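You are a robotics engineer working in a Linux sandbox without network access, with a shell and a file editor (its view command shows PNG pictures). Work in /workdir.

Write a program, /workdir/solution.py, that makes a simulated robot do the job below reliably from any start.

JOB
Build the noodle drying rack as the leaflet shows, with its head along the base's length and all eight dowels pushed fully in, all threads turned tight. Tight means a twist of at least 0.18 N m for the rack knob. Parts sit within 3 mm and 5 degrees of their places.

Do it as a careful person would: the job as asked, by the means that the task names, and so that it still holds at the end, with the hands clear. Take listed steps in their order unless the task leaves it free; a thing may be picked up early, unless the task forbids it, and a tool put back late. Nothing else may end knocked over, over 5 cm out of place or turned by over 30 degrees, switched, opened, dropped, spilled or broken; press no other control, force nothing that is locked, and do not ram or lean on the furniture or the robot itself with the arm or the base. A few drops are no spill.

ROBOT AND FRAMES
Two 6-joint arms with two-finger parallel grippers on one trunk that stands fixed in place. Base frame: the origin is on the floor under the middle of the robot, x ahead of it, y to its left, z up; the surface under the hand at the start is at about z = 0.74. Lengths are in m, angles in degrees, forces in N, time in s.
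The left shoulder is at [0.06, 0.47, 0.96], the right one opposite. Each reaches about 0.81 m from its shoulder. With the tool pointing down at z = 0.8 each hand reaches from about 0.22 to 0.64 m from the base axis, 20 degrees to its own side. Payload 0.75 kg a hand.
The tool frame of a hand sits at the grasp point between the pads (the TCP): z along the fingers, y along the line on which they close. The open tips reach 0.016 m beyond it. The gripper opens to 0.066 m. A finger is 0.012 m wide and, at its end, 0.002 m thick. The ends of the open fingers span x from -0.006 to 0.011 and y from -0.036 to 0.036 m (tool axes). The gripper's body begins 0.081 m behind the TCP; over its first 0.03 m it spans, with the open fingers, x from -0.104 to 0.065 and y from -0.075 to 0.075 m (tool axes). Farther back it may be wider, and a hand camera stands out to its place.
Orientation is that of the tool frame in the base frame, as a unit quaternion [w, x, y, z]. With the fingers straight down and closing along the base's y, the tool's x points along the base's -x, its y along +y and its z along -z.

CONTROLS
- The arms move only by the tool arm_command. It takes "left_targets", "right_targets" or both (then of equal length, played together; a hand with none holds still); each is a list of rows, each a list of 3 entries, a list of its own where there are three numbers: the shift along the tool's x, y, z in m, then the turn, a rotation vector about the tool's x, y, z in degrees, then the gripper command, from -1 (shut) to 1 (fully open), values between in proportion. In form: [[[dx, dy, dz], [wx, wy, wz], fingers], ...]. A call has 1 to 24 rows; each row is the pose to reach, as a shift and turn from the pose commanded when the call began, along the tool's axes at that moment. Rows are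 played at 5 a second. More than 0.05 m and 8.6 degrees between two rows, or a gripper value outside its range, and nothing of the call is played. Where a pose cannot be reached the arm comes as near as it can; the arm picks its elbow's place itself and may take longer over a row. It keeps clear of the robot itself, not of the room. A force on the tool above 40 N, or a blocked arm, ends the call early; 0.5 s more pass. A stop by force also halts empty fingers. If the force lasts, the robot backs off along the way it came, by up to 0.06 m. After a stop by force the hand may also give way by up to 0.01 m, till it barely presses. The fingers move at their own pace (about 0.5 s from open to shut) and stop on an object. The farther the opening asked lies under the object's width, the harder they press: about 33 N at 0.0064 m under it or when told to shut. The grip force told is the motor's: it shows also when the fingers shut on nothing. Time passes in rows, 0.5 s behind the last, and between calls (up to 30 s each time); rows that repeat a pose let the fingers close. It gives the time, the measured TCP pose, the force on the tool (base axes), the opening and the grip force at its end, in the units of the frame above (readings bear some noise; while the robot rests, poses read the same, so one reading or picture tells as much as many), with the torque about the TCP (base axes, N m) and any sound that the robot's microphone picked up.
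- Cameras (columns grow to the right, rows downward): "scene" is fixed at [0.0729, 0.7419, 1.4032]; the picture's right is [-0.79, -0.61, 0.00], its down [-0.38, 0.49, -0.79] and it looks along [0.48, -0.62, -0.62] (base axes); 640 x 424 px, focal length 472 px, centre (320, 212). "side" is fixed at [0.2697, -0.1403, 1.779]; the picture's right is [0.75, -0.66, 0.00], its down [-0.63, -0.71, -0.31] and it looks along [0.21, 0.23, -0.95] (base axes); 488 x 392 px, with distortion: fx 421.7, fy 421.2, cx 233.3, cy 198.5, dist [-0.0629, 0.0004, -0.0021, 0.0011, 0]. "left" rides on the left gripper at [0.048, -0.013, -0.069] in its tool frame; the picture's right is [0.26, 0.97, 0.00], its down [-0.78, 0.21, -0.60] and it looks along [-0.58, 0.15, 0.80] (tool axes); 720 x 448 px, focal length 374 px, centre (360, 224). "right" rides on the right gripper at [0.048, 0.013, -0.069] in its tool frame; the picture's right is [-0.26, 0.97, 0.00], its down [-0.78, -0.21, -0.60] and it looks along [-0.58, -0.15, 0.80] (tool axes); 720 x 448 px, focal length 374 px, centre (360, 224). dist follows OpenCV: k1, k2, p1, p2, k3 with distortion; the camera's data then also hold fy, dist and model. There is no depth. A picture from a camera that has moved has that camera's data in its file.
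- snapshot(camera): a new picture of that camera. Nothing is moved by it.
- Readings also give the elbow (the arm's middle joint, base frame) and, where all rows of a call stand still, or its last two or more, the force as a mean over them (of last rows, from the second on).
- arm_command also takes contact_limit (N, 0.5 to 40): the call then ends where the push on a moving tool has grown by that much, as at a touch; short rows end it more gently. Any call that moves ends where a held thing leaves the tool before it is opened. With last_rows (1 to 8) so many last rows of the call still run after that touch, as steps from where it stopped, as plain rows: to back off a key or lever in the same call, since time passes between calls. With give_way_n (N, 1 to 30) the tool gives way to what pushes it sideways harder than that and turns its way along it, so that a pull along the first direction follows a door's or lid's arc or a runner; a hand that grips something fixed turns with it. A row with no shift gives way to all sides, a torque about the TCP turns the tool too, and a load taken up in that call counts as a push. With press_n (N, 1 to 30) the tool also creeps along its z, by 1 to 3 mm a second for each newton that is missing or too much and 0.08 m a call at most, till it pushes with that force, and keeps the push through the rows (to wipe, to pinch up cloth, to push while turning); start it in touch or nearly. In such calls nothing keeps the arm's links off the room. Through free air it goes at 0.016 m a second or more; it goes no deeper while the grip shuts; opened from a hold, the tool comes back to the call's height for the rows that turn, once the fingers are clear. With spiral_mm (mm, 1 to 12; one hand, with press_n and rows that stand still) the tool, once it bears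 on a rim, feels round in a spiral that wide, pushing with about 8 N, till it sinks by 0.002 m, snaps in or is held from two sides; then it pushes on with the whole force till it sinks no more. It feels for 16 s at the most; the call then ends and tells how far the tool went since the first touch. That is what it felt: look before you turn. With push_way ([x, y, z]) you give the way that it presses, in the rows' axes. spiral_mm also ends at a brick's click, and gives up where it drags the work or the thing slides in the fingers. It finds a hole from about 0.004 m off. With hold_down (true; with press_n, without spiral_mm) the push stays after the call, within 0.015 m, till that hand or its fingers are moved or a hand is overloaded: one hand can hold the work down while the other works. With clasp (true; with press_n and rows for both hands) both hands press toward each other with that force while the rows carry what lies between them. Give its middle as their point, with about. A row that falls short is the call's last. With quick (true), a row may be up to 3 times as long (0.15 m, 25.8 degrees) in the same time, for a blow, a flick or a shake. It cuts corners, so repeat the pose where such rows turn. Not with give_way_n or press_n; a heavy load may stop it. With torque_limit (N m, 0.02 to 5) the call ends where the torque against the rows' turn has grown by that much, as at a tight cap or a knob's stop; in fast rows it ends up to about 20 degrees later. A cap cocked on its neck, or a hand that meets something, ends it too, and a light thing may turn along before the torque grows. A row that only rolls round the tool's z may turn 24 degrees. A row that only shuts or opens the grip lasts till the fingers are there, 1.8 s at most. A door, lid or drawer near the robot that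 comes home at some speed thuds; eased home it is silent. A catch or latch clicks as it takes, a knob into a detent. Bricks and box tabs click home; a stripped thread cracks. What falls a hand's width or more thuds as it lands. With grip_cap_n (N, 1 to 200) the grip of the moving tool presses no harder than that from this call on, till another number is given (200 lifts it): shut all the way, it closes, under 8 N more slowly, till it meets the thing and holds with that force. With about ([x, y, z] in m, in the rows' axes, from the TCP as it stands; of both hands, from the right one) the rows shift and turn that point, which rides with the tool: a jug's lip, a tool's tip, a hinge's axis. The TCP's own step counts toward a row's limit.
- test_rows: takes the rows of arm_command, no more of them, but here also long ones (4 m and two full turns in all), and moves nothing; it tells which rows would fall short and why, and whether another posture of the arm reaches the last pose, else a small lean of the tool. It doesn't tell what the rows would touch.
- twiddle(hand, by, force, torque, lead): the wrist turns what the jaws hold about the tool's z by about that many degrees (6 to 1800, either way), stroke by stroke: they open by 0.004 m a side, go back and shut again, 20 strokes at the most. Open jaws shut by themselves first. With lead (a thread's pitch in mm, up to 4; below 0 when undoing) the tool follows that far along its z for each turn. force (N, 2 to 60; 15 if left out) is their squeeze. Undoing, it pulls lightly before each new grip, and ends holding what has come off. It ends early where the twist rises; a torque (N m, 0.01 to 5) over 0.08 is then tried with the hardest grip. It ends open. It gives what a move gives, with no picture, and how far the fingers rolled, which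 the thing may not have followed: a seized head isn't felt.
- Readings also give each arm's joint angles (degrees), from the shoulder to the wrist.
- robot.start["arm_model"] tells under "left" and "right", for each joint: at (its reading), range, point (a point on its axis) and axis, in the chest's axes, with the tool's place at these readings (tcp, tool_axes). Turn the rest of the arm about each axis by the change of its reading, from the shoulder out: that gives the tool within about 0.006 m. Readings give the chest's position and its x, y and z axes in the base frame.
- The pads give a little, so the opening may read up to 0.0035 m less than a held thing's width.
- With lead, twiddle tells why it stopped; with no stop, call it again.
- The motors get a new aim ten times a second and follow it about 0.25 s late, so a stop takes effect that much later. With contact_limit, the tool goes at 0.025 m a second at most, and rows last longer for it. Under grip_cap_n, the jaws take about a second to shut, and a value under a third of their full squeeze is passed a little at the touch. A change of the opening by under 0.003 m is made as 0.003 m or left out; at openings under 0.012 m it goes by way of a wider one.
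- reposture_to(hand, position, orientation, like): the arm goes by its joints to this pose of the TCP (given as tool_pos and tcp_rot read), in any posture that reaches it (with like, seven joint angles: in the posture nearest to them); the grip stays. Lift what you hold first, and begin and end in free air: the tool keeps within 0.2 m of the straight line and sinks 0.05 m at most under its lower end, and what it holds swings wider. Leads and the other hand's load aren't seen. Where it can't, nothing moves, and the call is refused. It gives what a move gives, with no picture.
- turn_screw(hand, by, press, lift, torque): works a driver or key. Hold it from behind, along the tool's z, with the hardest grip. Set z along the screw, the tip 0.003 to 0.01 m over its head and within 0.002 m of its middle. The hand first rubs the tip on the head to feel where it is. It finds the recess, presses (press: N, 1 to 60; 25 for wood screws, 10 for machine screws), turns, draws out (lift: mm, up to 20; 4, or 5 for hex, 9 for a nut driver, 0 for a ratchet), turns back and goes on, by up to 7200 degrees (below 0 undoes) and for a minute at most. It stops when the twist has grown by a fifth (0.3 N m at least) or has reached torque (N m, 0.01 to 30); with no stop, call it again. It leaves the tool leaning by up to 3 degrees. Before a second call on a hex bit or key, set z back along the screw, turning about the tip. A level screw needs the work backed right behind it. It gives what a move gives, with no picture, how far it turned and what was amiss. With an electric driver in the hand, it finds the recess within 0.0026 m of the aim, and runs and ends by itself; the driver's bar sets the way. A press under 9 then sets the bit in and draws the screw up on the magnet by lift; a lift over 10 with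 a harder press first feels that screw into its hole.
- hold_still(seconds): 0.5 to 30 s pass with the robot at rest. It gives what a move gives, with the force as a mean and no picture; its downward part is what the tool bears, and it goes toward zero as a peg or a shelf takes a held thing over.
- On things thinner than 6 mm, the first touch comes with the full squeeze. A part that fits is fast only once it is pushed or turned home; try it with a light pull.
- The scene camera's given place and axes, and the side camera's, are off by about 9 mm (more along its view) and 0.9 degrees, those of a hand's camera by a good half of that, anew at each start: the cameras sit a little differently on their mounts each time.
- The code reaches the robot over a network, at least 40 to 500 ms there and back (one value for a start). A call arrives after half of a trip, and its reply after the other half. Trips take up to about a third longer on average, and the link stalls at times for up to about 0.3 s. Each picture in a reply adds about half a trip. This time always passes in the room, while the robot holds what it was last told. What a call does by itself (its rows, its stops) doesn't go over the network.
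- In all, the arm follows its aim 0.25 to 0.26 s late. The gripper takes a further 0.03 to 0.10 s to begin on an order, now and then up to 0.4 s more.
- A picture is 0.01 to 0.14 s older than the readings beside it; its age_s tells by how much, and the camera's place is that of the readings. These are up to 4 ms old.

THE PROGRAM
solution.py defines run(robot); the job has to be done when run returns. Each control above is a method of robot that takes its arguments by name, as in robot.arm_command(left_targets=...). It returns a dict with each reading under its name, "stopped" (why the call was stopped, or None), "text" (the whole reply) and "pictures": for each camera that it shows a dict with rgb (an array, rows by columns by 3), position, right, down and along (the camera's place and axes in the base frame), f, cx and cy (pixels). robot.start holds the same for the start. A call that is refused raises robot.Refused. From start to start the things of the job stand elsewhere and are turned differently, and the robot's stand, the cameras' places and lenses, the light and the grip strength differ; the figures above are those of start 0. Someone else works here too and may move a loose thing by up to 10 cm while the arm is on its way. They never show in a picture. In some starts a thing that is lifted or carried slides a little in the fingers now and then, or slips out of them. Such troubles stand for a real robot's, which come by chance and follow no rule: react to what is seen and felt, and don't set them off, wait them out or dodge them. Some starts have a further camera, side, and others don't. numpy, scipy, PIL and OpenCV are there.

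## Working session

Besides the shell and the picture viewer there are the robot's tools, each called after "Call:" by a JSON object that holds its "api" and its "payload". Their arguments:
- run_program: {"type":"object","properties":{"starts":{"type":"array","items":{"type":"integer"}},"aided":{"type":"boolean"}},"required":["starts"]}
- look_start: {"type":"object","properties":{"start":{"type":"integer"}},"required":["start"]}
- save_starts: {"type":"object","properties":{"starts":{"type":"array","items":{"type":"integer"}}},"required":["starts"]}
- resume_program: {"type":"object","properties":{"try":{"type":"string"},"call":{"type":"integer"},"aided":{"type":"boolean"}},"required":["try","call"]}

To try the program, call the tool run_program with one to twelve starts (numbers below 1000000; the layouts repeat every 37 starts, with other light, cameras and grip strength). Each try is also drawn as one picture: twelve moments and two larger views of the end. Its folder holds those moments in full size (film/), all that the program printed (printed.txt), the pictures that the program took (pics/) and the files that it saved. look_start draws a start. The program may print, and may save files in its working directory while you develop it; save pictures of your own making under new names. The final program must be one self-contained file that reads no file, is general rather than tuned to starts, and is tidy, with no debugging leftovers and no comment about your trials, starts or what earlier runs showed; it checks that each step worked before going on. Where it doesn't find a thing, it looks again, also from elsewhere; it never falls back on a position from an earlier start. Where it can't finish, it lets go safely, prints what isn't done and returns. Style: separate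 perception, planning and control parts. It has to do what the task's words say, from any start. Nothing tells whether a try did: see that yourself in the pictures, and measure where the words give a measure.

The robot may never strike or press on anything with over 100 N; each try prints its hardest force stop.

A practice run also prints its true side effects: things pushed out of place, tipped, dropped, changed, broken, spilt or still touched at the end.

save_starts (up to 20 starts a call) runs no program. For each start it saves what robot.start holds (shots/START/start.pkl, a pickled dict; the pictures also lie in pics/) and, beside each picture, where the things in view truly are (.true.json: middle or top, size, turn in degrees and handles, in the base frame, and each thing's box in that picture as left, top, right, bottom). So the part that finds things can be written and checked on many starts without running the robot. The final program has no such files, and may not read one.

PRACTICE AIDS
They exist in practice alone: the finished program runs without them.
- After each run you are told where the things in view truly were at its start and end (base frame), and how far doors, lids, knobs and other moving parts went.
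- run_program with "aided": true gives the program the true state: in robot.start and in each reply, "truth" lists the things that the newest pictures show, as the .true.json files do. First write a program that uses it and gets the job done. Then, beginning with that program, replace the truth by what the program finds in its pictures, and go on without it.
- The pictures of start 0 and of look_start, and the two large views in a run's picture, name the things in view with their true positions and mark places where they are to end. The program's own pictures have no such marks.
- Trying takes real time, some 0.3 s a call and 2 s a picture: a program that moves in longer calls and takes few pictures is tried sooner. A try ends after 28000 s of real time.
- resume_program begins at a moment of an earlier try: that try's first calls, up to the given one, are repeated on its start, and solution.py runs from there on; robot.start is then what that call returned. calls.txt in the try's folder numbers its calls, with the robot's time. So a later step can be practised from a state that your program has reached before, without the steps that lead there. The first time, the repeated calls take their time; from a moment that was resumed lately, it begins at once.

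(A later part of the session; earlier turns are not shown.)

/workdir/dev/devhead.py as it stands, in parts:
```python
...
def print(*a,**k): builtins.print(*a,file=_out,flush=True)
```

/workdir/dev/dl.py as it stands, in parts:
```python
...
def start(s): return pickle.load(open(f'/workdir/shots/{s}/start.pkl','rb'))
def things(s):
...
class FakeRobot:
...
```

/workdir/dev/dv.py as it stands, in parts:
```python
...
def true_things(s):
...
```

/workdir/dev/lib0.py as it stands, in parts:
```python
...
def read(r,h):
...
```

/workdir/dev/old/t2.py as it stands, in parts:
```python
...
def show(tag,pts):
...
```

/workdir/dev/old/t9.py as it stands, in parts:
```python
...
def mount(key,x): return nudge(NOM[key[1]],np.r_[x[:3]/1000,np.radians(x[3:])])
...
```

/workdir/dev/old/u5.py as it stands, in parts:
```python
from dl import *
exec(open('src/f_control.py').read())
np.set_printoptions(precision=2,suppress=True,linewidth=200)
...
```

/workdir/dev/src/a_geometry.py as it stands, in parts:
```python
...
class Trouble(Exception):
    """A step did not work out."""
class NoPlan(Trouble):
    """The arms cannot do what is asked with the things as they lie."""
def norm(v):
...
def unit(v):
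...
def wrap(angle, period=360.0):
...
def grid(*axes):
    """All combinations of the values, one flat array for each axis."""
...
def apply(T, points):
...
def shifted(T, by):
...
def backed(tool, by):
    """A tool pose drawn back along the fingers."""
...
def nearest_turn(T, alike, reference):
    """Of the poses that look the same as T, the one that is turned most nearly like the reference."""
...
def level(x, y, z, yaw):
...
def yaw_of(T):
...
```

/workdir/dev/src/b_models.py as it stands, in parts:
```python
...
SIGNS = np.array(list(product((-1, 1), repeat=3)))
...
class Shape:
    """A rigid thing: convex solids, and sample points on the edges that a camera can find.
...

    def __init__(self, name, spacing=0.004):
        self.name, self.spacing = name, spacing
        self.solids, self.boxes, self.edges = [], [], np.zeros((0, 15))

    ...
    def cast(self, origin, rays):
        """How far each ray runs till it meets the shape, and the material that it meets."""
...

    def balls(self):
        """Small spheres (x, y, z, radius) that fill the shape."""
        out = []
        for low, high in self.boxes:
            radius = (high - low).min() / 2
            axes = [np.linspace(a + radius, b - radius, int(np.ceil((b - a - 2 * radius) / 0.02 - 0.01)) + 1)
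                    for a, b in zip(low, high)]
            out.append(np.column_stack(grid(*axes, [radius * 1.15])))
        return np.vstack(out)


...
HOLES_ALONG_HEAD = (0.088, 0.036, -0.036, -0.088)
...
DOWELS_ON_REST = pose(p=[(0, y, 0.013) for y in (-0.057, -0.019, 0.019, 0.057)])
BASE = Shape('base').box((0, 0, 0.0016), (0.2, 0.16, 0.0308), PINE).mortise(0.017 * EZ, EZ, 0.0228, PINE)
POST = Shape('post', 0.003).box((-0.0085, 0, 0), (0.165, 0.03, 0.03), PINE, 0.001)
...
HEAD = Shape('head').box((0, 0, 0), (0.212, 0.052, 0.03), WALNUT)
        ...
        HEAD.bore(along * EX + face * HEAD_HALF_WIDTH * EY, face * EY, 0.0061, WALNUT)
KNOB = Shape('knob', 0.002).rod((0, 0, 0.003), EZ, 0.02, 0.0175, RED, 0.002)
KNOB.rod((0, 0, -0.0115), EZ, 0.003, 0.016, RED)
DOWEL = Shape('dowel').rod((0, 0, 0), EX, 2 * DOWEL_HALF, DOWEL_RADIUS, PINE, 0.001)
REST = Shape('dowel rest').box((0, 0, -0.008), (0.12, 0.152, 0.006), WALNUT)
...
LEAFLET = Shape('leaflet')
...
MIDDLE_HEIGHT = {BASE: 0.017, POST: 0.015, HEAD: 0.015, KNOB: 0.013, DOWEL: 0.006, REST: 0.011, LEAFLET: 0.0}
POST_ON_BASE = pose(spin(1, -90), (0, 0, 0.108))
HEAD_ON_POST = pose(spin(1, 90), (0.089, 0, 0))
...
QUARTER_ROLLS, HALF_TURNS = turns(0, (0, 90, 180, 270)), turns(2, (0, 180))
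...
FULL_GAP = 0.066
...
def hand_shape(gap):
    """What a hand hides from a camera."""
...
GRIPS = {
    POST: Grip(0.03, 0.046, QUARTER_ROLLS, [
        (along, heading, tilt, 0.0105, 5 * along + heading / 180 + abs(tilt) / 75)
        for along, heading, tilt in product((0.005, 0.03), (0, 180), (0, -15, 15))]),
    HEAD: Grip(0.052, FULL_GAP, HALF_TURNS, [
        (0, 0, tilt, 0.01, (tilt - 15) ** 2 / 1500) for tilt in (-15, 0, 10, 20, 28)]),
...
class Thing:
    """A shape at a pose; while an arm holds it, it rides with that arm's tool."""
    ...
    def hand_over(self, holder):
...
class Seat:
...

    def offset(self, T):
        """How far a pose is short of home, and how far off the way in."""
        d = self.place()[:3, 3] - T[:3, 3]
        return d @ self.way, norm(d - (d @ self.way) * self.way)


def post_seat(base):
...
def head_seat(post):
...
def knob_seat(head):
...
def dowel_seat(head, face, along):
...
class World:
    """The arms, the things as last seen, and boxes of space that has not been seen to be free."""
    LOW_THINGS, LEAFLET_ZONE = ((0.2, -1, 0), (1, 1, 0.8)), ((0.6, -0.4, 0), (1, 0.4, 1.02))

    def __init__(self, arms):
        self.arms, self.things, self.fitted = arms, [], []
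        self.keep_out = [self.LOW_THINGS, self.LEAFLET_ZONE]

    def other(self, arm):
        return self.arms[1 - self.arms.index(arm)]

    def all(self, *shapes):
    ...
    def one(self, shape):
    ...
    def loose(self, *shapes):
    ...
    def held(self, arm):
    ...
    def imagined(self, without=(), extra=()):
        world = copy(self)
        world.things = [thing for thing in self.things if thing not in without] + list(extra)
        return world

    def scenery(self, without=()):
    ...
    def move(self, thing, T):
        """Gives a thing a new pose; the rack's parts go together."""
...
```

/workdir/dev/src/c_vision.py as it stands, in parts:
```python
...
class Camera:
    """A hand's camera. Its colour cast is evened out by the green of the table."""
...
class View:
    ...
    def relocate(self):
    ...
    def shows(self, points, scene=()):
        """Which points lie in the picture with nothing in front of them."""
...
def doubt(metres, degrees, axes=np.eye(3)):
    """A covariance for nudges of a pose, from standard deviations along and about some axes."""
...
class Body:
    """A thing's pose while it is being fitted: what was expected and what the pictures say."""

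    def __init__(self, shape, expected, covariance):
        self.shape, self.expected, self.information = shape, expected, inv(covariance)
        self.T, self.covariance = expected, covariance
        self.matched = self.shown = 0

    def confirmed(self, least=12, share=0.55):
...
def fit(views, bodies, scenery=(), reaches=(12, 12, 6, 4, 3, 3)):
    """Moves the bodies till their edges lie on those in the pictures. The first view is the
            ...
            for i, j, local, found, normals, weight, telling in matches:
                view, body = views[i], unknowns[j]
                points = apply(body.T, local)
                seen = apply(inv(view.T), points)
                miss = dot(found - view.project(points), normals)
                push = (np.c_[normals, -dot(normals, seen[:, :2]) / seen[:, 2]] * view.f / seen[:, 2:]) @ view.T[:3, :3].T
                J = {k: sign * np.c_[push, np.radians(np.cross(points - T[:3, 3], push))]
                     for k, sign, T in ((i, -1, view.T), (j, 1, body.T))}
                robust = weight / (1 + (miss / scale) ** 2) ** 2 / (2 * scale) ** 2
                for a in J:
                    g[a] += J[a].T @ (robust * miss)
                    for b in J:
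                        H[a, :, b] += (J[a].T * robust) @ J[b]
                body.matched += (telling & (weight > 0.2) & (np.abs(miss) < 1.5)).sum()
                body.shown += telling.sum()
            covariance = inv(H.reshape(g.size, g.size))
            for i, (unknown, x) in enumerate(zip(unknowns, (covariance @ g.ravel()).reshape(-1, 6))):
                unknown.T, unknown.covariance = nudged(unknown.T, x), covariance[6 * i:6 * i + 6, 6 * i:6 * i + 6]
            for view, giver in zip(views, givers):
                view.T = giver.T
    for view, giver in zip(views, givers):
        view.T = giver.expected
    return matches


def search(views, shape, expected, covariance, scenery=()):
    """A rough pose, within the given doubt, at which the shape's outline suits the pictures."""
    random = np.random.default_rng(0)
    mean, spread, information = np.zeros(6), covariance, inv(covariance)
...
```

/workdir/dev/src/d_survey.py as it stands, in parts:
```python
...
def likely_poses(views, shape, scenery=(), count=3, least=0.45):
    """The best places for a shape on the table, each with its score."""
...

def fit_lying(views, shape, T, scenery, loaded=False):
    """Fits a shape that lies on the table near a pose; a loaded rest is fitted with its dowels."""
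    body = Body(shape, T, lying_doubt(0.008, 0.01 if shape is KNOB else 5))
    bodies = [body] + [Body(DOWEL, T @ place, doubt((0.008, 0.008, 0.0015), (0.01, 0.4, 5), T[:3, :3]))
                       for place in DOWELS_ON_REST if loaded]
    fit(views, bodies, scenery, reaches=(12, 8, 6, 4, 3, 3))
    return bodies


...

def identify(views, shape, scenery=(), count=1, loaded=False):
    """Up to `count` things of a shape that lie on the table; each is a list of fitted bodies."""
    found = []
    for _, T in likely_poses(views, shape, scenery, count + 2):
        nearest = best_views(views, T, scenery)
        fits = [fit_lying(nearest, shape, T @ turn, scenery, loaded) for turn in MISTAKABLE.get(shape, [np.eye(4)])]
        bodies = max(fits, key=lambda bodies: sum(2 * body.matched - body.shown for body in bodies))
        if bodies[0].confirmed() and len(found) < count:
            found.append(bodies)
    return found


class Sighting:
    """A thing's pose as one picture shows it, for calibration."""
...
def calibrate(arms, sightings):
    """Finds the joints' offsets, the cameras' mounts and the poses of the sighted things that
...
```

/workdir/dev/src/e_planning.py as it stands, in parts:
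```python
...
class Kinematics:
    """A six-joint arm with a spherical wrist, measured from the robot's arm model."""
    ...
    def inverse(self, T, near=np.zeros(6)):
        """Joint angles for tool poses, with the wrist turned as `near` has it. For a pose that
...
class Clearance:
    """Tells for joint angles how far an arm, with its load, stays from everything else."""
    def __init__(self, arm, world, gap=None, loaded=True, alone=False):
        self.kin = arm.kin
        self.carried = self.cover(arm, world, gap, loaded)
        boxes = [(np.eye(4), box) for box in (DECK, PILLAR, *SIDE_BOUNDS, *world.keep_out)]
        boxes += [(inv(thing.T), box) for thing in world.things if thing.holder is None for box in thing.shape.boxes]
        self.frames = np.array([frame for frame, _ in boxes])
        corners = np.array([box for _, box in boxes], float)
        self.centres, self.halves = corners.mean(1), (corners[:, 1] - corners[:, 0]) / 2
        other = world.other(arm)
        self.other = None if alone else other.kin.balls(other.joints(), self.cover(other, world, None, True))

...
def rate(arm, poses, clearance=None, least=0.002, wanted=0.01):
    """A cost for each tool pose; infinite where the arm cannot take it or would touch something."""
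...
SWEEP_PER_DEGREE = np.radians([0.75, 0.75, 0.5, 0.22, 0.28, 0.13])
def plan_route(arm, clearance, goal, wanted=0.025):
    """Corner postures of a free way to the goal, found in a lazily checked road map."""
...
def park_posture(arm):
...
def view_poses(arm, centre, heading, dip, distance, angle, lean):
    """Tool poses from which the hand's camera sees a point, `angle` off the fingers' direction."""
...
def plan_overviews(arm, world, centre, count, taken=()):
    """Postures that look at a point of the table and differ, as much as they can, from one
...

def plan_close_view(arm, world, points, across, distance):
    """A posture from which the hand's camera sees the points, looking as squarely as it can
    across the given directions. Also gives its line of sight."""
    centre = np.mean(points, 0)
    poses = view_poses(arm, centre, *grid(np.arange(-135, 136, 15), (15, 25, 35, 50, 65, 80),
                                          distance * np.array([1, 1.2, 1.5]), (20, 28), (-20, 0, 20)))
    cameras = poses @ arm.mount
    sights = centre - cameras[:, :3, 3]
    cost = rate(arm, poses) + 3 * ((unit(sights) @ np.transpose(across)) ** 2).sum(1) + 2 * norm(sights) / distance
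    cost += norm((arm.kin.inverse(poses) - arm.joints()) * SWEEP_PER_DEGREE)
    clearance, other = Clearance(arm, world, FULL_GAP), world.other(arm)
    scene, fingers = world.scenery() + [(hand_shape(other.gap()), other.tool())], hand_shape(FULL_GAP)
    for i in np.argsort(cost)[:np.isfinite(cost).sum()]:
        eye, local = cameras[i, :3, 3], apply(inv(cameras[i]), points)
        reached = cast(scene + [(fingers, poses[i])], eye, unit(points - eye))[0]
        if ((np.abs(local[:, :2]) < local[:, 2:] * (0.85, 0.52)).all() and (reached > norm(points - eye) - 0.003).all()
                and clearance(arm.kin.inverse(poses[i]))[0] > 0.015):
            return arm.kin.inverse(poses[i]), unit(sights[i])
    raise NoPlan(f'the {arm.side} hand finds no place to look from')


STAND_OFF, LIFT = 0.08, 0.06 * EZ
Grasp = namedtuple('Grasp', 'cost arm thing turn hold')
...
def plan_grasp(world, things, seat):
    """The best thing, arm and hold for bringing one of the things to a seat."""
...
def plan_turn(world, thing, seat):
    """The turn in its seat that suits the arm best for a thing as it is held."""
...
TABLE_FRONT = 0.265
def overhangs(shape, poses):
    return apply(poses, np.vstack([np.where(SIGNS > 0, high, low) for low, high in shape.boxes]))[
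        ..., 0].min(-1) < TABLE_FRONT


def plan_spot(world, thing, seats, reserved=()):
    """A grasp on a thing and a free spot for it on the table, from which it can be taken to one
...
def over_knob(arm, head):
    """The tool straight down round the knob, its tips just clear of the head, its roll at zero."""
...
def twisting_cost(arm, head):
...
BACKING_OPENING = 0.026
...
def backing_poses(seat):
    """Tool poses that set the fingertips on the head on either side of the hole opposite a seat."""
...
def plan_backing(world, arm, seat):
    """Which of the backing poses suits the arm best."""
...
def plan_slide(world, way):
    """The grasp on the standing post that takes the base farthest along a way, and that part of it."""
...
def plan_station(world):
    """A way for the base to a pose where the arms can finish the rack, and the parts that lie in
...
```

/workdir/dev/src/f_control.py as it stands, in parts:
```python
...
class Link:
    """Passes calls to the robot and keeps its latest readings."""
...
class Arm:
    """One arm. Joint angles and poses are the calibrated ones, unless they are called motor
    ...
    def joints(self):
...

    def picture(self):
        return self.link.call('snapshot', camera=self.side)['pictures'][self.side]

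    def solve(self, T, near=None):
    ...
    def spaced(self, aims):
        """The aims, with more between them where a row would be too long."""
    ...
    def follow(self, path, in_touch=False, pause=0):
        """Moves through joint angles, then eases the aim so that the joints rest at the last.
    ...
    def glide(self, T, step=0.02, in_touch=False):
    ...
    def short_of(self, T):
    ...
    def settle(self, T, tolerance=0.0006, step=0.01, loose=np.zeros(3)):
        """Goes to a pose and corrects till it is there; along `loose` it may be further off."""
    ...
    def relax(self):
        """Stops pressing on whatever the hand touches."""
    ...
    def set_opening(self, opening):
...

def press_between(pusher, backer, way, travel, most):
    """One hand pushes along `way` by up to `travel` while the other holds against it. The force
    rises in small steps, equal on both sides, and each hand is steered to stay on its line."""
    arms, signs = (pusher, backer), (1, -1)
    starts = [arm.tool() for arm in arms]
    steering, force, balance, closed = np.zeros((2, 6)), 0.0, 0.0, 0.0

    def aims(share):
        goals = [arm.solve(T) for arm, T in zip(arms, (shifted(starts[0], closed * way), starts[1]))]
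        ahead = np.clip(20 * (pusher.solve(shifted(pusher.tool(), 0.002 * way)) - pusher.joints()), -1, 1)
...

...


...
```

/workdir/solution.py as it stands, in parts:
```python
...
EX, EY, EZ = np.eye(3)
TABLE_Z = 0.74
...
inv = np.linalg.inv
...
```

View /workdir/v/m.jpg

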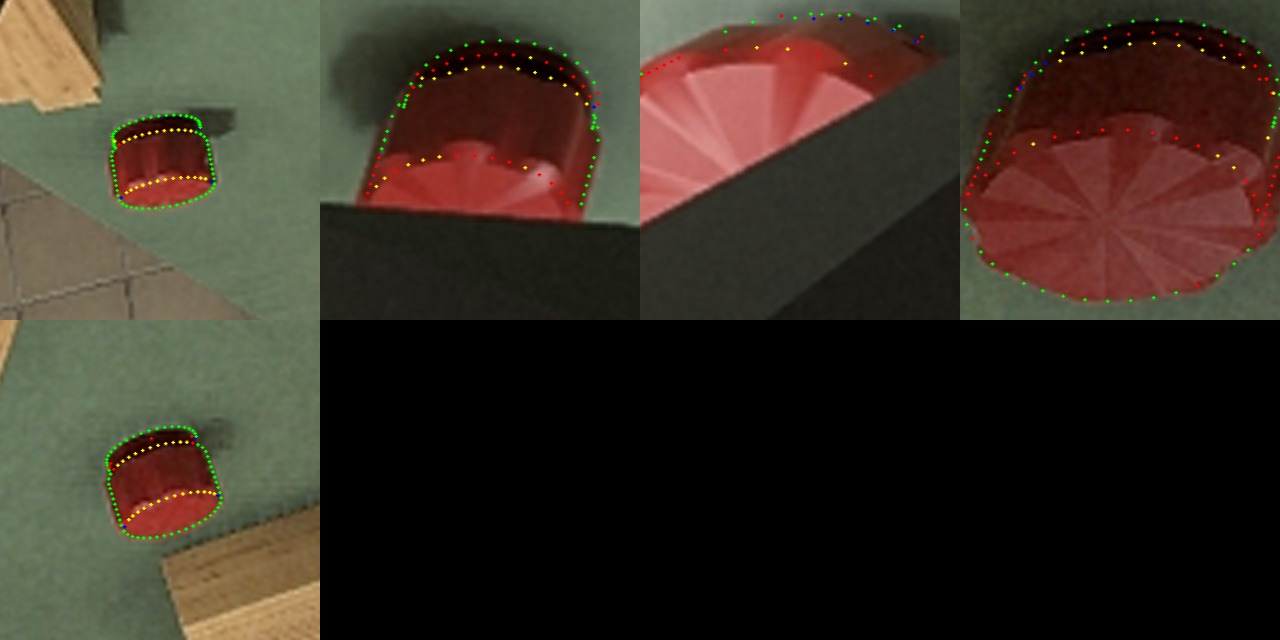

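```bash
cd /workdir/dev/src; python3 - <<'E'
s=open('b_models.py').read()
s=s.replace('''    def __init__(self, name, spacing=0.004):
        self.name, self.spacing = name, spacing
''','''    def __init__(self, name, spacing=0.004, tolerance=0.0005):
        self.name, self.spacing, self.tolerance = name, spacing, tolerance
''')
s=s.replace("Shape('knob', 0.002)","Shape('knob', 0.002, 0.0013)")
s=s.replace('''    def balls(self):''','''    def corners(self):
        return np.vstack([np.where(SIGNS > 0, high, low) for low, high in self.boxes])

    def balls(self):''')
s=s.replace('''    def offset(self, T):''','''    def leading_end(self, short=0.0):
        """Where the end of the part that goes in first is then."""
        length = (self.shape.corners() @ self.local[:3, :3].T @ self.local_way).max()
        return self.place(short - length)[:3, 3]

    def offset(self, T):''')
s=s.replace("self.arms, self.things, self.fitted = arms, [], []\n        self.keep_out = [self.LOW_THINGS, self.LEAFLET_ZONE]\n","""self.arms, self.things, self.fitted, self.lost = arms, [], [], []

    def missing(self, shape):
        return self.COUNTS[shape] - sum(thing not in self.lost for thing in self.all(shape))

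    def keep_out(self):
        return [self.LOW_THINGS] * any(map(self.missing, self.COUNTS)) + [self.LEAFLET_ZONE] * self.missing(LEAFLET)
""")
s=s.replace('''    """The arms, the things as last seen, and boxes of space that has not been seen to be free."""
''','''    """The arms and the things as last seen. Till all are found, the arms keep out of the space
    where they may be."""
    COUNTS = {BASE: 1, LEAFLET: 1, REST: 2, HEAD: 1, POST: 1, KNOB: 1, DOWEL: 8}
''')
s=s.replace('''        world.things = [thing for thing in self.things if thing not in without] + list(extra)
''','''        world.things = [thing for thing in self.things if thing not in without] + list(extra)
        world.keep_out = self.keep_out
''')
s=s.replace("for thing in self.things if thing not in without]\n\n    def move","for thing in self.things if thing not in (*without, *self.lost)]\n\n    def move")
s+='''    def lose(self, thing):
        """Notes that a thing is no longer where it was."""
        if thing.holder:
            thing.hand_over(None)
            thing.T = level(*thing.T[:2, 3], TABLE_Z + MIDDLE_HEIGHT[thing.shape], yaw_of(thing.T))
        self.lost += self.fitted if thing in self.fitted else [thing]

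    def place(self, shape, T):
        """Notes that a thing of this shape has been found."""
        lost = [thing for thing in self.all(shape) if thing in self.lost]
        if not lost:
            self.things.append(Thing(shape, T))
            return
        thing = min(lost, key=lambda thing: norm(thing.T[:3, 3] - T[:3, 3]))
        self.move(thing, nearest_turn(T, HALF_TURNS, thing.T) if shape is BASE else T)
        self.lost = [other for other in self.lost if other not in (self.fitted if thing in self.fitted else [thing])]

'''
open('b_models.py','w').write(s)

s=open('e_planning.py').read()
s=s.replace("*world.keep_out)","*world.keep_out())")
s=s.replace('''    return apply(poses, np.vstack([np.where(SIGNS > 0, high, low) for low, high in shape.boxes]))[
        ..., 0].min(-1) < TABLE_FRONT''','''    return apply(poses, shape.corners())[..., 0].min(-1) < TABLE_FRONT''')
s=s.replace("def plan_close_view(arm, world, points, across, distance):","def plan_close_view(arm, world, points, subjects, across, distance=0.19):")
s=s.replace('''sees the points, looking as squarely as it can
    across the given directions. Also''','''sees the points on its subjects, looking as squarely
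    as it can across the given directions. Also''')
s=s.replace("world.scenery() + [(hand_shape(other.gap()), other.tool())]","world.scenery(subjects) + other.hand()")
open('e_planning.py','w').write(s)

s=open('f_control.py').read()
s=s.replace('''    def picture(self):''','''    def hand(self):
        return [(hand_shape(self.gap()), self.tool())]

    def grips(self, width):
        return width - 0.0065 < self.gap() < width + 0.003

    def picture(self):''')
open('f_control.py','w').write(s)

s=open('c_vision.py').read()
s=s.replace('''                robust = weight / (1 + (miss / scale) ** 2) ** 2 / (2 * scale) ** 2
''','''                tolerance = np.maximum(1.5, body.shape.tolerance * view.f / seen[:, 2])
                spread = np.maximum(scale, tolerance / 2)
                robust = weight / (1 + (miss / spread) ** 2) ** 2 / (2 * spread) ** 2
''').replace("(np.abs(miss) < 1.5)","(np.abs(miss) < tolerance)")
s=s.replace('''        self.shape, self.expected, self.information = shape, expected, inv(covariance)
        self.T, self.covariance = expected, covariance''','''        self.shape, self.expected, self.information = shape, expected, inv(covariance)
        self.T, self.covariance = expected if first_guess is None else first_guess, covariance''').replace("def __init__(self, shape, expected, covariance):","def __init__(self, shape, expected, covariance, first_guess=None):")
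s=s.replace('''            for view, giver in zip(views, givers):
                view.T = giver.T
    for view, giver in zip(views, givers):
        view.T = giver.expected
    return matches
''','''            for view, giver in zip(views, givers):
                view.T = giver.T
    for view, giver in zip(views, givers):
        view.T = giver.expected
    return bodies


def agreement(bodies):
    return sum(2 * body.matched - body.shown for body in bodies)
''')
open('c_vision.py','w').write(s)

s=open('d_survey.py').read()
s=s.replace('''    fit(views, bodies, scenery, reaches=(12, 8, 6, 4, 3, 3))
    return bodies
''','''    return fit(views, bodies, scenery, reaches=(12, 8, 6, 4, 3, 3))
''')
s=s.replace("max(fits, key=lambda bodies: sum(2 * body.matched - body.shown for body in bodies))","max(fits, key=agreement)")
s=s.replace("def identify(views, shape, scenery=(), count=1, loaded=False):","def identify(views, shape, scenery, count):").replace("T @ turn, scenery, loaded)","T @ turn, scenery)")
s=s.replace("def fit_lying(views, shape, T, scenery, loaded=False):","def fit_lying(views, shape, T, scenery):").replace("a loaded rest is fitted","a rest is fitted").replace("DOWELS_ON_REST if loaded]","DOWELS_ON_REST if shape is REST]")
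s+='''
def calibrate_on(world, views, things, metres, degrees):
    """Calibrates the arms on the things that the views show. Tells whether they all agree."""
    sightings = [Sighting(view, thing, world.scenery([thing]), metres, degrees) for view, thing in product(views, things)
                 if view.shows(thing.T[None, :3, 3])[0] and norm(view.T[:3, 3] - thing.T[:3, 3]) < 0.6]
    sightings = [sighting for sighting in sightings if sighting.good]
    if not sightings:
        return False
    agreeing = [sighting.view.arm for sighting, off in zip(sightings, calibrate(world.arms, sightings)) if off < 6]
    for view in views:
        view.relocate()
    return len(agreeing) > 0.7 * len(sightings) and min(map(agreeing.count, world.arms)) >= 4


def levelled(T, height):
    return level(*T[:2, 3], TABLE_Z + height, yaw_of(T))


def find_missing(world, views):
    """Looks in the views for the things that the world lacks."""
    for shape in world.COUNTS:
        if world.missing(shape) and shape is LEAFLET:
            for _, T in likely_poses(views, LEAFLET, world.scenery(), 1, 0.25):
                world.place(LEAFLET, T)
        elif world.missing(shape):
            for body, *dowels in identify(views, shape, world.scenery(), world.missing(shape)):
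                world.place(shape, levelled(body.T, MIDDLE_HEIGHT[shape]))
                for dowel in dowels:
                    if dowel.confirmed() and world.missing(DOWEL):
                        world.place(DOWEL, levelled(dowel.T, MIDDLE_HEIGHT[REST] + DOWELS_ON_REST[0, 2, 3]))


def company(world, thing):
    """A thing, and what lies or stands so near it that they are best looked at together."""
    if thing in world.fitted:
        return [thing] + [part for part in world.fitted if part is not thing]
    for rest in world.all(REST):
        on_it = [dowel for dowel in world.loose(DOWEL) if norm(dowel.T[:3, 3] - rest.T[:3, 3]) < 0.075]
        if thing in on_it:
            return [thing, rest] + [dowel for dowel in on_it if dowel is not thing]
    return [thing]


def expected_body(thing):
    """A thing with the doubt that it is subject to, in a hand or at rest."""
    if thing.holder:
        covariance = doubt((0.004, 0.001, 0.004), (1, 4, 1), thing.holder.tool()[:3, :3])
    else:
        covariance = doubt((0.005, 0.005, 0.003), (1, 1, 3))
    return Body(thing.shape, thing.T, covariance)


def measure(world, views, things, hands=()):
    """Fits things in close views, once from where they are expected and once after a rough search
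    for the first two. Gives the bodies that suit the pictures better."""
    scenery = world.scenery(things) + list(hands)
    direct, searched = ([expected_body(thing) for thing in things] for _ in range(2))
    for body in searched[:2]:
        others = [(other.shape, other.T) for other in searched if other is not body]
        body.T = search(views, body.shape, body.T, 2 * body.covariance, scenery + others)
    return max((fit(views, bodies, scenery, (20, 12, 8, 6, 4, 3, 3)) for bodies in (direct, searched)), key=agreement)

'''
open('d_survey.py','w').write(s)
E
cat > g_job.py <<'E'

# ================================================================================ the job

class Job:
    """The steps of the leaflet. Each can be taken up again after a trouble."""
    MIDDLE = np.array([0.5, 0.0, TABLE_Z + 0.02])
    SIDE_PLACES = ((0.37, 0.2), (0.38, 0.38), (0.57, 0.36), (0.58, 0.2))

    def __init__(self, robot):
        link = Link(robot)
        self.arms = [Arm(link, side) for side in ('left', 'right')]
        self.cameras = {arm: Camera(arm) for arm in self.arms}
        self.world = World(self.arms)
        self.overviews = {arm: [] for arm in self.arms}

    # ---------------------------------------------------------------- getting about

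    def travel(self, arm, goal):
        self.check_holds()
        if not self.world.held(arm):
            arm.opening = FULL_GAP
        clearance = Clearance(arm, self.world, max(arm.opening, arm.gap()))
        arm.follow(plan_route(arm, clearance, goal), pause=2)

    def go(self, arm, tool):
        self.travel(arm, arm.solve(tool, np.zeros(6)))

    def park(self, arm):
        if np.abs(arm.joints() - park_posture(arm)).max() > 6:
            self.travel(arm, park_posture(arm))

    def park_all(self):
        for arm in sorted(self.arms, key=lambda arm: -arm.tool()[2, 3]):
            self.park(arm)

    def check_holds(self):
        for arm in self.arms:
            thing = self.world.held(arm)
            if thing and not arm.grips(GRIPS[thing.shape].width):
                self.world.lose(thing)
                raise Trouble(f'the {thing.name} slipped out of the {arm.side} hand')

    # ---------------------------------------------------------------- looking

    def look_over(self, arm, centre, count):
        """Views of a point of the table from postures that have not been used yet."""
        self.park(self.world.other(arm))
        views = []
        for q in plan_overviews(arm, self.world, np.array(centre), count, self.overviews[arm]):
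            self.overviews[arm].append(q)
            self.travel(arm, q)
            views.append(self.cameras[arm].view())
        return views

    def look_to_the_side(self, arm):
        side = np.sign(arm.kin.shoulder[1])
        return [view for x, y in self.SIDE_PLACES for view in self.look_over(arm, (x, side * y, TABLE_Z), 1)]

    def find_base(self):
        for arm in self.arms * 3:
            for view in self.look_over(arm, self.MIDDLE, 1):
                for _, T in likely_poses([view], BASE, count=1, least=0.55):
                    return T
        raise Trouble('the base is not to be seen')

    def survey(self):
        """Calibrates the arms and their cameras on the base, and finds all the things."""
        world = self.world
        world.things.clear()
        world.lost.clear()
        for arm in self.arms:
            arm.anchor()
        self.park_all()
        centre, central, views = self.find_base()[:3, 3], [], []
        for arm in self.arms:
            central += self.look_over(arm, centre, 6)
            views += self.look_to_the_side(arm)
        views += central
        rough = [found for view in central for found in likely_poses([view], BASE, count=1)]
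        for _, T in sorted(rough, key=lambda found: -found[0])[:3]:
            base = Thing(BASE, T)
            calibrate_on(world, central, [base], 0.02, 3)
            if calibrate_on(world, central, [base], 0.003, 0.5):
                break
        else:
            raise Trouble('the pictures of the base do not agree')
        world.place(BASE, base.T)
        find_missing(world, views)
        calibrate_on(world, views, world.all(BASE, HEAD, POST), 0.002, 0.3)

    def find_all(self):
        """Looks for what is missing: first where it was last, then all over the table."""
        world = self.world
        free = [arm for arm in self.arms if not world.held(arm)]
        for wide in (False, False, True, True):
            views = []
            for place in {tuple(thing.T[:2, 3].round(1)) for thing in world.lost}:
                arm = min(free, key=lambda arm: norm(arm.kin.shoulder[:2] - place))
                views += self.look_over(arm, (*place, TABLE_Z), 2)
            for arm in free if wide and world.keep_out() else ():
                views += self.look_over(arm, self.MIDDLE, 2) + self.look_to_the_side(arm)
            if views:
                find_missing(world, views)
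        if world.keep_out():
            raise Trouble('not to be seen: ' + ', '.join(shape.name for shape in world.COUNTS if world.missing(shape)))

    def watch(self, arm, points, subjects, across, count=1):
        """Close views of points, each from a direction across those before."""
        views = []
        for _ in range(count):
            q, sight = plan_close_view(arm, self.world, np.array(points), subjects, across)
            self.travel(arm, q)
            views.append(self.cameras[arm].view())
            across = [*across, sight]
        return views

    def locate(self, views, things, hands=()):
        """Updates things from close views. The first must show, or it counts as lost."""
        bodies = measure(self.world, views, things, hands)
        if not bodies[0].confirmed():
            self.world.lose(things[0])
            raise Trouble(f'the {things[0].name} is not where it was')
        for thing, body in list(zip(things, bodies))[::-1]:
            if body.confirmed():
                self.world.move(thing, body.T)
        return bodies

    # ---------------------------------------------------------------- taking and putting down

    def close_on(self, grasp):
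        arm, thing, grip = grasp.arm, grasp.thing, GRIPS[grasp.thing.shape]
        self.park(self.world.other(arm))
        self.go(arm, backed(thing.T @ grasp.turn @ grasp.hold, STAND_OFF))
        for _ in range(3):
            self.locate([self.cameras[arm].view()], company(self.world, thing))
            tool = thing.T @ grasp.turn @ grasp.hold
            if norm(arm.short_of(backed(tool, STAND_OFF))) < 0.008:
                break
            arm.glide(backed(tool, STAND_OFF))
        try:
            arm.opening = grip.opening
            arm.settle(backed(tool, 0.03), 0.0012, loose=tool[:3, 2])
            arm.settle(tool, 0.001, 0.006)
            arm.set_opening(0)
            if not arm.grips(grip.width):
                raise Trouble(f'the fingers did not close on the {thing.name}')
        except Trouble:
            self.world.lose(thing)
            self.withdraw(arm, grip.opening)
            raise

    def take(self, grasp):
        self.close_on(grasp)
        grasp.thing.holder, grasp.thing.local = grasp.arm, inv(grasp.hold)
        grasp.arm.glide(shifted(grasp.arm.tool(), LIFT), 0.012)
        self.check_holds()

    def withdraw(self, arm, opening):
        arm.relax()
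        arm.set_opening(opening)
        arm.glide(backed(arm.tool(), 0.06), 0.012)

    def let_go(self, thing):
        arm = thing.holder
        thing.hand_over(None)
        self.withdraw(arm, GRIPS[thing.shape].opening)

    def set_aside(self, thing, seats, reserved=()):
        """Puts a thing on a free spot of the table from which it can be taken to its seat."""
        grasp, spot = plan_spot(self.world, thing, seats, reserved)
        arm = grasp.arm
        if not thing.holder:
            self.take(grasp)
        self.park(self.world.other(arm))
        self.go(arm, shifted(spot, LIFT) @ inv(thing.local))
        arm.settle(shifted(spot, 0.012 * EZ) @ inv(thing.local), 0.002)
        arm.glide(shifted(spot, -0.003 * EZ) @ inv(thing.local), 0.003, in_touch=True)
        self.check_holds()
        self.let_go(thing)
        thing.T = levelled(thing.T, MIDDLE_HEIGHT[thing.shape])

    def fetch(self, seat):
        """Gets a part into a hand so that it can be fitted."""
        parts = self.world.loose(seat.shape)
        for part in parts:
            if part.holder:
                return part
        try:
            grasp = plan_grasp(self.world, parts, seat)
        except NoPlan:
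            self.set_aside(min(parts, key=lambda part: norm(part.T[:3, 3] - seat.place()[:3, 3])), [seat])
            grasp = plan_grasp(self.world, parts, seat)
        self.take(grasp)
        return grasp.thing

    # ---------------------------------------------------------------- fitting

    def line_up(self, part, seat, looks):
        """Holds a part before its seat, measures both and corrects for what is seen."""
        world, arm = self.world, part.holder
        part.local = part.local @ inv(plan_turn(world, part, seat))
        self.go(arm, seat.place(seat.hover) @ inv(part.local))
        end = seat.leading_end(seat.hover)
        across = [seat.way] + [unit(end - apply(arm.tool(), arm.mount[:3, 3]))] * (looks == 1)
        views = self.watch(world.other(arm), [end - 0.015 * seat.way, end + 0.04 * seat.way], [part, seat.parent],
                           across, looks)
        views.insert(0, self.cameras[arm].view())
        self.check_holds()
        body = self.locate(views, [seat.parent, part], arm.hand())[1]
        if not body.confirmed():
            raise Trouble(f'the {part.name} is not seen well in the hand')
        arm.settle(seat.place(seat.hover) @ inv(part.local), 0.002)
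        arm.settle(seat.place(seat.depth + 0.004) @ inv(part.local), step=0.005, loose=seat.way)

    def advance(self, part, seat, short):
        """Moves a part along its way in. Tells whether it got there."""
        part.holder.glide(seat.place(short) @ inv(part.local), 0.003, in_touch=True)
        self.check_holds()
        return seat.offset(part.T)[0] < max(short, 0) + 0.003

    def back_out(self, part, seat):
        part.holder.glide(seat.place(seat.hover) @ inv(part.local), 0.004, in_touch=True)

    def inspect(self, seat, part, views, hands=()):
        """How far the part is short of home and off its way, by the pictures."""
        parent, body = measure(self.world, views, [seat.parent, part], hands)
        if not (parent.confirmed() and body.confirmed()):
            return None
        self.world.move(seat.parent, parent.T)
        part.T = body.T
        return seat.offset(part.T)

    def fit_part(self, seat):
        """Fits the post, the head or the knob, which all slide into place."""
        part = self.fetch(seat)
        watcher = self.world.other(part.holder)
        self.line_up(part, seat, 2)
        if not (self.advance(part, seat, seat.depth - 0.007) and self.advance(part, seat, -0.003)):
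            self.back_out(part, seat)
            raise Trouble(f'the {part.name} did not go in')
        arm = part.holder
        self.let_go(part)
        views = [self.cameras[watcher].view(), self.cameras[arm].view()]
        offset = self.inspect(seat, part, views)
        if offset is None:
            self.world.lose(part)
        if offset is None or max(offset) > 0.003:
            raise Trouble(f'the {part.name} is not in its place')
        part.T, seat.part = seat.place(), part
        self.world.fitted.append(part)

    def bring_within_reach(self):
        """Slides the base, by its post, to where the arms can do the rest."""
        world, base = self.world, self.world.one(BASE)
        for _ in range(6):
            way, in_the_way = plan_station(world)
            if way is None:
                break
            head = Thing(HEAD, way[-1] @ POST_ON_BASE @ HEAD_ON_POST)
            seats = {HEAD: head_seat(Thing(POST, way[-1] @ POST_ON_BASE)), KNOB: knob_seat(head)}
            for part in in_the_way:
                self.set_aside(part, [seats[part.shape]], [Thing(BASE, T) for T in way[::2]])
            grasp, way = plan_slide(world, way)
            if not grasp:
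                raise NoPlan('no hand can slide the base')
            self.slide(grasp, way)
        base.T = nearest_turn(base.T, HALF_TURNS, np.eye(4))
        world.one(POST).T = base.T @ POST_ON_BASE

    def slide(self, grasp, way):
        arm, base = grasp.arm, self.world.one(BASE)
        self.close_on(grasp)
        hold = inv(base.T) @ arm.tool()
        tools = way @ POST_ON_BASE @ grasp.turn @ grasp.hold
        tools = shifted(tools, (arm.tool()[2, 3] - tools[0, 2, 3]) * EZ)
        try:
            drag(arm, tools)
        finally:
            self.world.move(base, levelled(arm.tool() @ inv(hold), MIDDLE_HEIGHT[BASE]))
            self.withdraw(arm, FULL_GAP)
        self.park(arm)
        self.locate(self.look_over(arm, base.T[:3, 3], 2), company(self.world, base))
        self.world.move(base, levelled(base.T, MIDDLE_HEIGHT[BASE]))

    def tighten(self):
        world, head, knob = self.world, self.world.one(HEAD), self.world.one(KNOB)
        arm = min(self.arms, key=lambda arm: twisting_cost(arm, head.T))
        self.park(world.other(arm))
        self.go(arm, backed(over_knob(arm, head.T), 0.045))
        self.locate([self.cameras[arm].view()], [head, knob][:1])
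        arm.opening = GRIPS[KNOB].opening
        try:
            arm.settle(backed(over_knob(arm, head.T), 0.035), 0.001)
            arm.settle(over_knob(arm, head.T), 0.0008, 0.006)
            twist_tight(arm, GRIPS[KNOB].opening - 0.005)
        finally:
            self.withdraw(arm, GRIPS[KNOB].opening)

    def fit_dowel(self, seat):
        world = self.world
        dowel = self.fetch(seat)
        arm = dowel.holder
        backer = world.other(arm)
        self.line_up(dowel, seat, 1)
        self.advance(dowel, seat, seat.depth - 0.008)
        offset = self.inspect(seat, dowel, [self.cameras[arm].view(), self.cameras[backer].view()], arm.hand())
        if offset is None or offset[0] > seat.depth - 0.004:
            self.back_out(dowel, seat)
            raise Trouble('the dowel missed its hole')
        choice = plan_backing(world, backer, seat)
        self.go(backer, shifted(backed(backing_poses(seat)[choice], 0.04), 0.02 * seat.way))
        self.locate([self.cameras[backer].view()], [seat.parent], arm.hand())
        backer.opening = BACKING_OPENING
        backer.settle(shifted(backing_poses(seat)[choice], 0.008 * seat.way), 0.002)
        backer.settle(shifted(backing_poses(seat)[choice], 0.0005 * seat.way), 0.001, 0.003)
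        press_between(arm, backer, seat.way, offset[0] + 0.008, 22)
        dowel.hand_over(None)
        arm.set_opening(GRIPS[DOWEL].opening)
        backer.glide(shifted(backer.tool(), 0.015 * seat.way + 0.04 * EZ), 0.01)
        arm.glide(backed(arm.tool(), 0.06), 0.012)
        self.park(backer)
        dowel.T = seat.place()
        views = self.watch(arm, apply(dowel.T, [0.06 * EX, -0.085 * EX]), [dowel, seat.parent], [seat.way] * 3)
        offset = self.inspect(seat, dowel, views)
        if offset is None or offset[0] > 0.002:
            raise Trouble('the dowel is not fully in')
        dowel.T, seat.part = seat.place(), dowel
        world.fitted.append(dowel)

    # ---------------------------------------------------------------- the order of work

    def steps(self):
        world = self.world
        yield 'looking over the table', self.survey
        yield 'finding all parts', self.find_all
        world.fitted.append(world.one(BASE))
        seat = post_seat(world.one(BASE))
        yield 'the post into the base', lambda: self.fit_part(seat)
        yield 'the base within reach', self.bring_within_reach
        seat = head_seat(world.one(POST))
        yield 'the head onto the post', lambda: self.fit_part(seat)
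        seat = knob_seat(world.one(HEAD))
        yield 'the knob onto the stud', lambda: self.fit_part(seat)
        yield 'the knob tight', self.tighten
        for face, along in product((1, -1), HOLES_ALONG_HEAD):
            seat = dowel_seat(world.one(HEAD), face, along)
            yield seat.name, lambda: self.fit_dowel(seat)
        yield 'the hands clear', self.park_all

    def run(self):
        for name, step in self.steps():
            for attempt in range(5):
                try:
                    if attempt:
                        self.check_holds()
                        if self.world.lost:
                            self.find_all()
                    step()
                    break
                except Trouble as trouble:
                    print(f'{name}: {trouble}')
            else:
                print(f'Not done: {name} and all that follows it.')
                return
        print('The rack is built.')


def run(robot):
    Job(robot).run()
E
python3 - <<'E'
s=open('f_control.py').read()
s=s.replace('''def press_between(''','''def drag(arm, tools):
    """Takes something that rubs on the table through tool poses, making up for the lag at the end."""
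    path = [arm.joints()]
    for tool in tools[1:]:
        path.append(arm.solve(tool, path[-1]))
    arm.follow(path[1:], in_touch=True, pause=1)
    lag = np.zeros(6)
    for _ in range(2):
        lag = np.clip(lag + 0.8 * (path[-1] - arm.joints()), -2.5, 2.5)
        arm.follow([path[-1] + lag], in_touch=True)


def press_between(''')
open('f_control.py','w').write(s)
E
cd ..; cat > off.py <<'E'
# offline run of the planner: perfect arms, true places
from dv import *
import traceback
class Sim(Arm):
    def anchor(s): s.aim=s.q
    def motors(s): return s.q
    def gap(s): return s.g
    def aim_for(s,q,*a): return q
    def grips(s,w): s.g=w; return True
    def send(s,aims,**o):
        N[0]+=1; N[1]+=len(s.spaced(aims)); s.q=s.aim=aims[-1]
        if s.opening: s.g=s.opening
def offline(s):
    global Arm,measure,press_between,twist_tight,N
    st=start(s); R=FakeRobot(st); Arm=Sim; J=Job(R); W=J.world; N=[0,0]; log=[]
    for a in J.arms: a.q=np.array(st[a.side+'_joint angles'])[Kinematics.USED]; a.g=FULL_GAP; a.anchor(); J.cameras[a].view=lambda:0
    W.things=LAY[s]=[Thing(SH[n],T) for n,T in LAYOUTS[s]]
    def measure(world,views,things,hands=()):
        B=[Body(t.shape,t.T,np.eye(6)) for t in things]
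        for b in B: b.matched=b.shown=50
        return B
    press_between=lambda a,b,way,travel,most:a.glide(shifted(a.tool(),way*(travel-.008)))
    twist_tight=lambda *a:0
    J.survey=J.park_all
    sa,sl,tk=J.set_aside,J.slide,J.take
    J.set_aside=lambda t,*a:(log.append('aside:'+t.name),sa(t,*a))
    J.slide=lambda g,w:(log.append(f'slide{g.arm.side[0]}({w[-1,0,3]:.2f},{w[-1,1,3]:.2f},{wrap(yaw_of(w[-1]),180):.0f};{wrap(yaw_of(w[-1])-yaw_of(w[0])):.0f})'),sl(g,w))
    J.take=lambda g:(log.append(f'{g.thing.name[0]}{g.arm.side[0].upper()}{g.cost:.0f}'),tk(g))
    t0=time.time()
    try:
        for name,step in J.steps(): step()
    except Trouble as e:
        log.append(f'FAIL {name}: {e}')
        if len(sys.argv)==2: traceback.print_exc()
    print(s,*log,N,f'{time.time()-t0:.0f}s',flush=True)
    return J
SH={x.name:x for x in World.COUNTS}; LAY={}
LAYOUTS=pickle.load(open('/workdir/dev/layouts.pkl','rb'))
if __name__=='__main__':
    for s in (map(int,sys.argv[1:]) if sys.argv[1:] else range(37)): offline(s)
E
cat > t10.py <<'E'
from dv import *
for s in range(37):
    D=things(s); print(s,{k[:9]:len(v) for k,v in D.items() if k in('dowel','dowel rest','leaflet')},end='; ')
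print(list(things(2).keys()))
E
python3 t10.py; cat ../runs/022_start3/printed.txt | tail -5 | cut -c1-300
```

```text
0 {'dowel': 8, 'dowel res': 2}; 1 {'dowel': 8, 'dowel res': 2}; 2 {'dowel': 8, 'dowel res': 2, 'leaflet': 1}; 3 {'dowel': 8, 'dowel res': 1}; 4 {'dowel': 8, 'dowel res': 2, 'leaflet': 1}; 5 {'dowel': 8, 'dowel res': 2}; 6 {'dowel': 8, 'dowel res': 2}; 7 {'dowel': 8, 'dowel res': 2}; 8 {'dowel': 8, 'dowel res': 2}; 9 {'dowel': 8, 'dowel res': 2}; 10 {'dowel': 8, 'dowel res': 2}; 11 {'dowel': 8, 'dowel res': 1}; 12 {'dowel': 8, 'dowel res': 2}; 13 {'dowel': 8, 'dowel res': 1}; 14 {'dowel': 8, 'dowel res': 2}; 15 {'dowel': 8, 'dowel res': 1}; 16 {'dowel': 8, 'dowel res': 2}; 17 {'dowel': 8, 'dowel res': 1}; 18 {'dowel': 8, 'dowel res': 2}; 19 {'dowel': 8}; 20 {'dowel': 8, 'dowel res': 2}; 21 {'dowel': 8, 'dowel res': 1}; 22 {'dowel': 8, 'dowel res': 1}; 23 {'dowel': 8, 'dowel res': 2}; 24 {'dowel': 8, 'dowel res': 2}; 25 {'dowel': 8}; 26 {'dowel': 8, 'dowel res': 2}; 27 {'dowel': 8, 'dowel res': 2}; 28 {'dowel': 8, 'dowel res': 1}; 29 {'dowel': 8, 'dowel res': 2}; 30 {'dowel': 8, 'dowel res': 2}; 31 {'dowel': 8, 'dowel res': 2}; 32 {'dowel': 8, 'dowel res': 2}; 33 {'dowel': 8, 'dowel res': 2}; 34 {'dowel': 8, 'dowel res': 1}; 35 {'dowel': 8, 'dowel res': 2, 'leaflet': 1}; 36 {'dowel': 8, 'dowel res': 2, 'leaflet': 1}; ['rack base', 'rack post', 'rack head', 'dowel', 'rack knob', 'dowel rest', 'leaflet']
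right [ 32.   2. 108.   3.  75.  31.] [ 0.05 -0.09  0.02  0.06 -0.28  0.03]
right [ -33.   -7.  136.   41.   58. -163.] [-0.   -0.26  0.12  0.05 -0.35 -0.16]
right [ 24.  11. 102.  -1.  59.   4.] [-0.09  0.08  0.4   0.2  -0.01 -0.15]
right [ -8.  56.  38.  34. 107. -77.] [ 0.16 -0.2  -0.25 -0.05  0.2   0.36]
right [ -8. -25. 105.   0.  85.   0.] [-0.04  0.53 -0.64 -0.11  0.35 -0.06]
```

```bash
cd /workdir/dev; cat > mk.py <<'E'
from dv import *
L={}
for s in range(37):
    T=true_things(s); out=[t for t in T if t.shape not in(REST,)]
    for sg in(1,-1):
        d=[t for t in T if t.shape is DOWEL and t.T[1,3]*sg>0]; assert len(d)==4
        out.append(Thing(REST,level(*np.mean([t.T[:2,3] for t in d],0),.751,yaw_of(d[0].T))))
    if not any(t.shape is LEAFLET for t in out):
        P=np.vstack([apply(t.T,t.shape.corners()) for t in out]); y=out[0].T[1,3]
        out.append(Thing(LEAFLET,level(max(.615,P[np.abs(P[:,1]-y)<.22,0].max()+.02),y,.74,0)))
    L[s]=[(t.name,t.T) for t in out]
pickle.dump(L,open('layouts.pkl','wb'))
E
python3 mk.py; python3 off.py 0 2>&1 | tail -20
```

```text
Traceback (most recent call last):
  File "/workdir/dev/off.py", line 40, in <module>
    for s in (map(int,sys.argv[1:]) if sys.argv[1:] else range(37)): offline(s)
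                                                                     ~~~~~~~^^^
  File "/workdir/dev/off.py", line 16, in offline
    for a in J.arms: a.q=np.array(st[a.side+'_joint angles'])[Kinematics.USED]; a.g=FULL_GAP; a.anchor(); J.cameras[a].view=lambda:0
                                                                                              ~~~~~~~~^^
  File "/workdir/dev/src/f_control.py", line 81, in anchor
    self.link.call('reposture_to', hand=self.side, position=T[:3, 3].tolist(), orientation=[w, x, y, z],
    ~~~~~~~~~~~~~~^^^^^^^^^^^^^^^^^^^^^^^^^^^^^^^^^^^^^^^^^^^^^^^^^^^^^^^^^^^^^^^^^^^^^^^^^^^^^^^^^^^^^^
  File "/workdir/dev/src/f_control.py", line 15, in call
    reply = getattr(self.robot, name)(**arguments)
            ~~~~~~~^^^^^^^^^^^^^^^^^^
AttributeError: 'FakeRobot' object has no attribute 'reposture_to'
```

```bash
cd /workdir/dev; sed -i 's/^from dv import \*/exec(open("\/workdir\/dev\/dl.py").read())/' off.py; python3 off.py 0 2>&1 | tail -20
```

```text
Traceback (most recent call last):
  File "/workdir/dev/off.py", line 31, in offline
    for name,step in J.steps(): step()
                                ~~~~^^
  File "/workdir/dev/src/g_job.py", line 343, in <lambda>
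    yield 'the knob onto the stud', lambda: self.fit_part(seat)
                                            ~~~~~~~~~~~~~^^^^^^
  File "/workdir/dev/src/g_job.py", line 237, in fit_part
    self.line_up(part, seat, 2)
    ~~~~~~~~~~~~^^^^^^^^^^^^^^^
  File "/workdir/dev/src/g_job.py", line 205, in line_up
    views = self.watch(world.other(arm), [end - 0.015 * seat.way, end + 0.04 * seat.way], [part, seat.parent],
  File "/workdir/dev/src/g_job.py", line 111, in watch
    q, sight = plan_close_view(arm, self.world, np.array(points), subjects, across)
               ~~~~~~~~~~~~~~~^^^^^^^^^^^^^^^^^^^^^^^^^^^^^^^^^^^^^^^^^^^^^^^^^^^^^
  File "/workdir/dev/src/e_planning.py", line 229, in plan_close_view
    raise NoPlan(f'the {arm.side} hand finds no place to look from')
NoPlan: the right hand finds no place to look from
0 pL1 aside:head hR1 aside:knob kL1 slider(0.37,-0.08,0;73) hR1 kL1 FAIL the knob onto the stud: the right hand finds no place to look from [75, 916] 6s
```

```bash
cd /workdir/dev; python3 - <<'E'
s=open('src/e_planning.py').read()
a=s.index('def plan_close_view');b=s.index('STAND_OFF, LIFT')
s=s[:a]+'''def plan_close_view(arm, world, centre, subjects, across, distance=0.18):
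    """A posture from which the hand's camera sees much of the subjects around a point, looking as
    squarely as it can across the given directions. Also gives its line of sight."""
    poses = view_poses(arm, centre, *grid(np.arange(-135, 136, 15), (15, 25, 35, 50, 65, 80),
                                          distance * np.array([1, 1.25, 1.6]), (22,), (-20, 0, 20)))
    cameras, q = poses @ arm.mount, arm.kin.inverse(poses)
    sights = centre - cameras[:, :3, 3]
    cost = (rate(arm, poses) + 3 * ((unit(sights) @ np.transpose(across)) ** 2).sum(1) + 2 * norm(sights) / distance
            + norm((q - arm.joints()) * SWEEP_PER_DEGREE))
    order = np.argsort(cost)[:np.isfinite(cost).sum()]
    clearance, fingers, marks = Clearance(arm, world, FULL_GAP), hand_shape(FULL_GAP), []
    for subject in subjects:
        points = apply(subject.T, subject.shape.edges[:, :3])
        points = points[norm(points - centre) < 0.1]
        near = [thing for thing in world.things if norm(thing.T[:3, 3] - centre) < 0.25 and thing is not subject]
        marks.append((points[::1 + len(points) // 30], [(t.shape, t.T) for t in near] + world.other(arm).hand()))
    best = np.inf, None
    for i in order:
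        if cost[i] > best[0] - 1:
            break
        if clearance(q[i])[0] > 0.015:
            eye, total = cameras[i, :3, 3], cost[i]
            for points, scene in marks:
                local = apply(inv(cameras[i]), points)
                reached = cast(scene + [(fingers, poses[i])], eye, unit(points - eye))[0]
                shown = (np.abs(local[:, :2]) < local[:, 2:] * (0.9, 0.56)).all(1) & (reached > norm(points - eye))
                total += 7 * (1 - shown.mean()) ** 2
            best = min(best, (total, i))
    if best[1] is None:
        raise NoPlan(f'the {arm.side} hand finds no place to look from')
    return q[best[1]], unit(sights[best[1]])


'''+s[b:]
open('src/e_planning.py','w').write(s)
s=open('src/g_job.py').read()
s=s.replace("def watch(self, arm, points, subjects","def watch(self, arm, centre, subjects").replace("np.array(points), subjects","centre, subjects").replace('Close views of points,','Close views of things around a point,')
s=s.replace('''[end - 0.015 * seat.way, end + 0.04 * seat.way], [part, seat.parent],
                           across, looks)''','''end + 0.015 * seat.way, [part, seat.parent], across, looks)''')
s=s.replace("apply(dowel.T, [0.06 * EX, -0.085 * EX])","dowel.T[:3, 3]")
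open('src/g_job.py','w').write(s)
E
python3 off.py 0 2>&1 | tail -20
```

```text
    for name,step in J.steps(): step()
                                ~~~~^^
  File "/workdir/dev/src/g_job.py", line 342, in <lambda>
    yield 'the knob onto the stud', lambda: self.fit_part(seat)
                                            ~~~~~~~~~~~~~^^^^^^
  File "/workdir/dev/src/g_job.py", line 236, in fit_part
    self.line_up(part, seat, 2)
    ~~~~~~~~~~~~^^^^^^^^^^^^^^^
  File "/workdir/dev/src/g_job.py", line 205, in line_up
    views = self.watch(world.other(arm), end + 0.015 * seat.way, [part, seat.parent], across, looks)
  File "/workdir/dev/src/g_job.py", line 112, in watch
    self.travel(arm, q)
    ~~~~~~~~~~~^^^^^^^^
  File "/workdir/dev/src/g_job.py", line 23, in travel
    arm.follow(plan_route(arm, clearance, goal), pause=2)
               ~~~~~~~~~~^^^^^^^^^^^^^^^^^^^^^^
  File "/workdir/dev/src/e_planning.py", line 175, in plan_route
    raise NoPlan(f'the {arm.side} arm finds no free way')
NoPlan: the right arm finds no free way
0 pL1 aside:head hR1 aside:knob kL1 slider(0.37,-0.08,0;73) hR1 kL1 FAIL the knob onto the stud: the right arm finds no free way [76, 922] 11s
```

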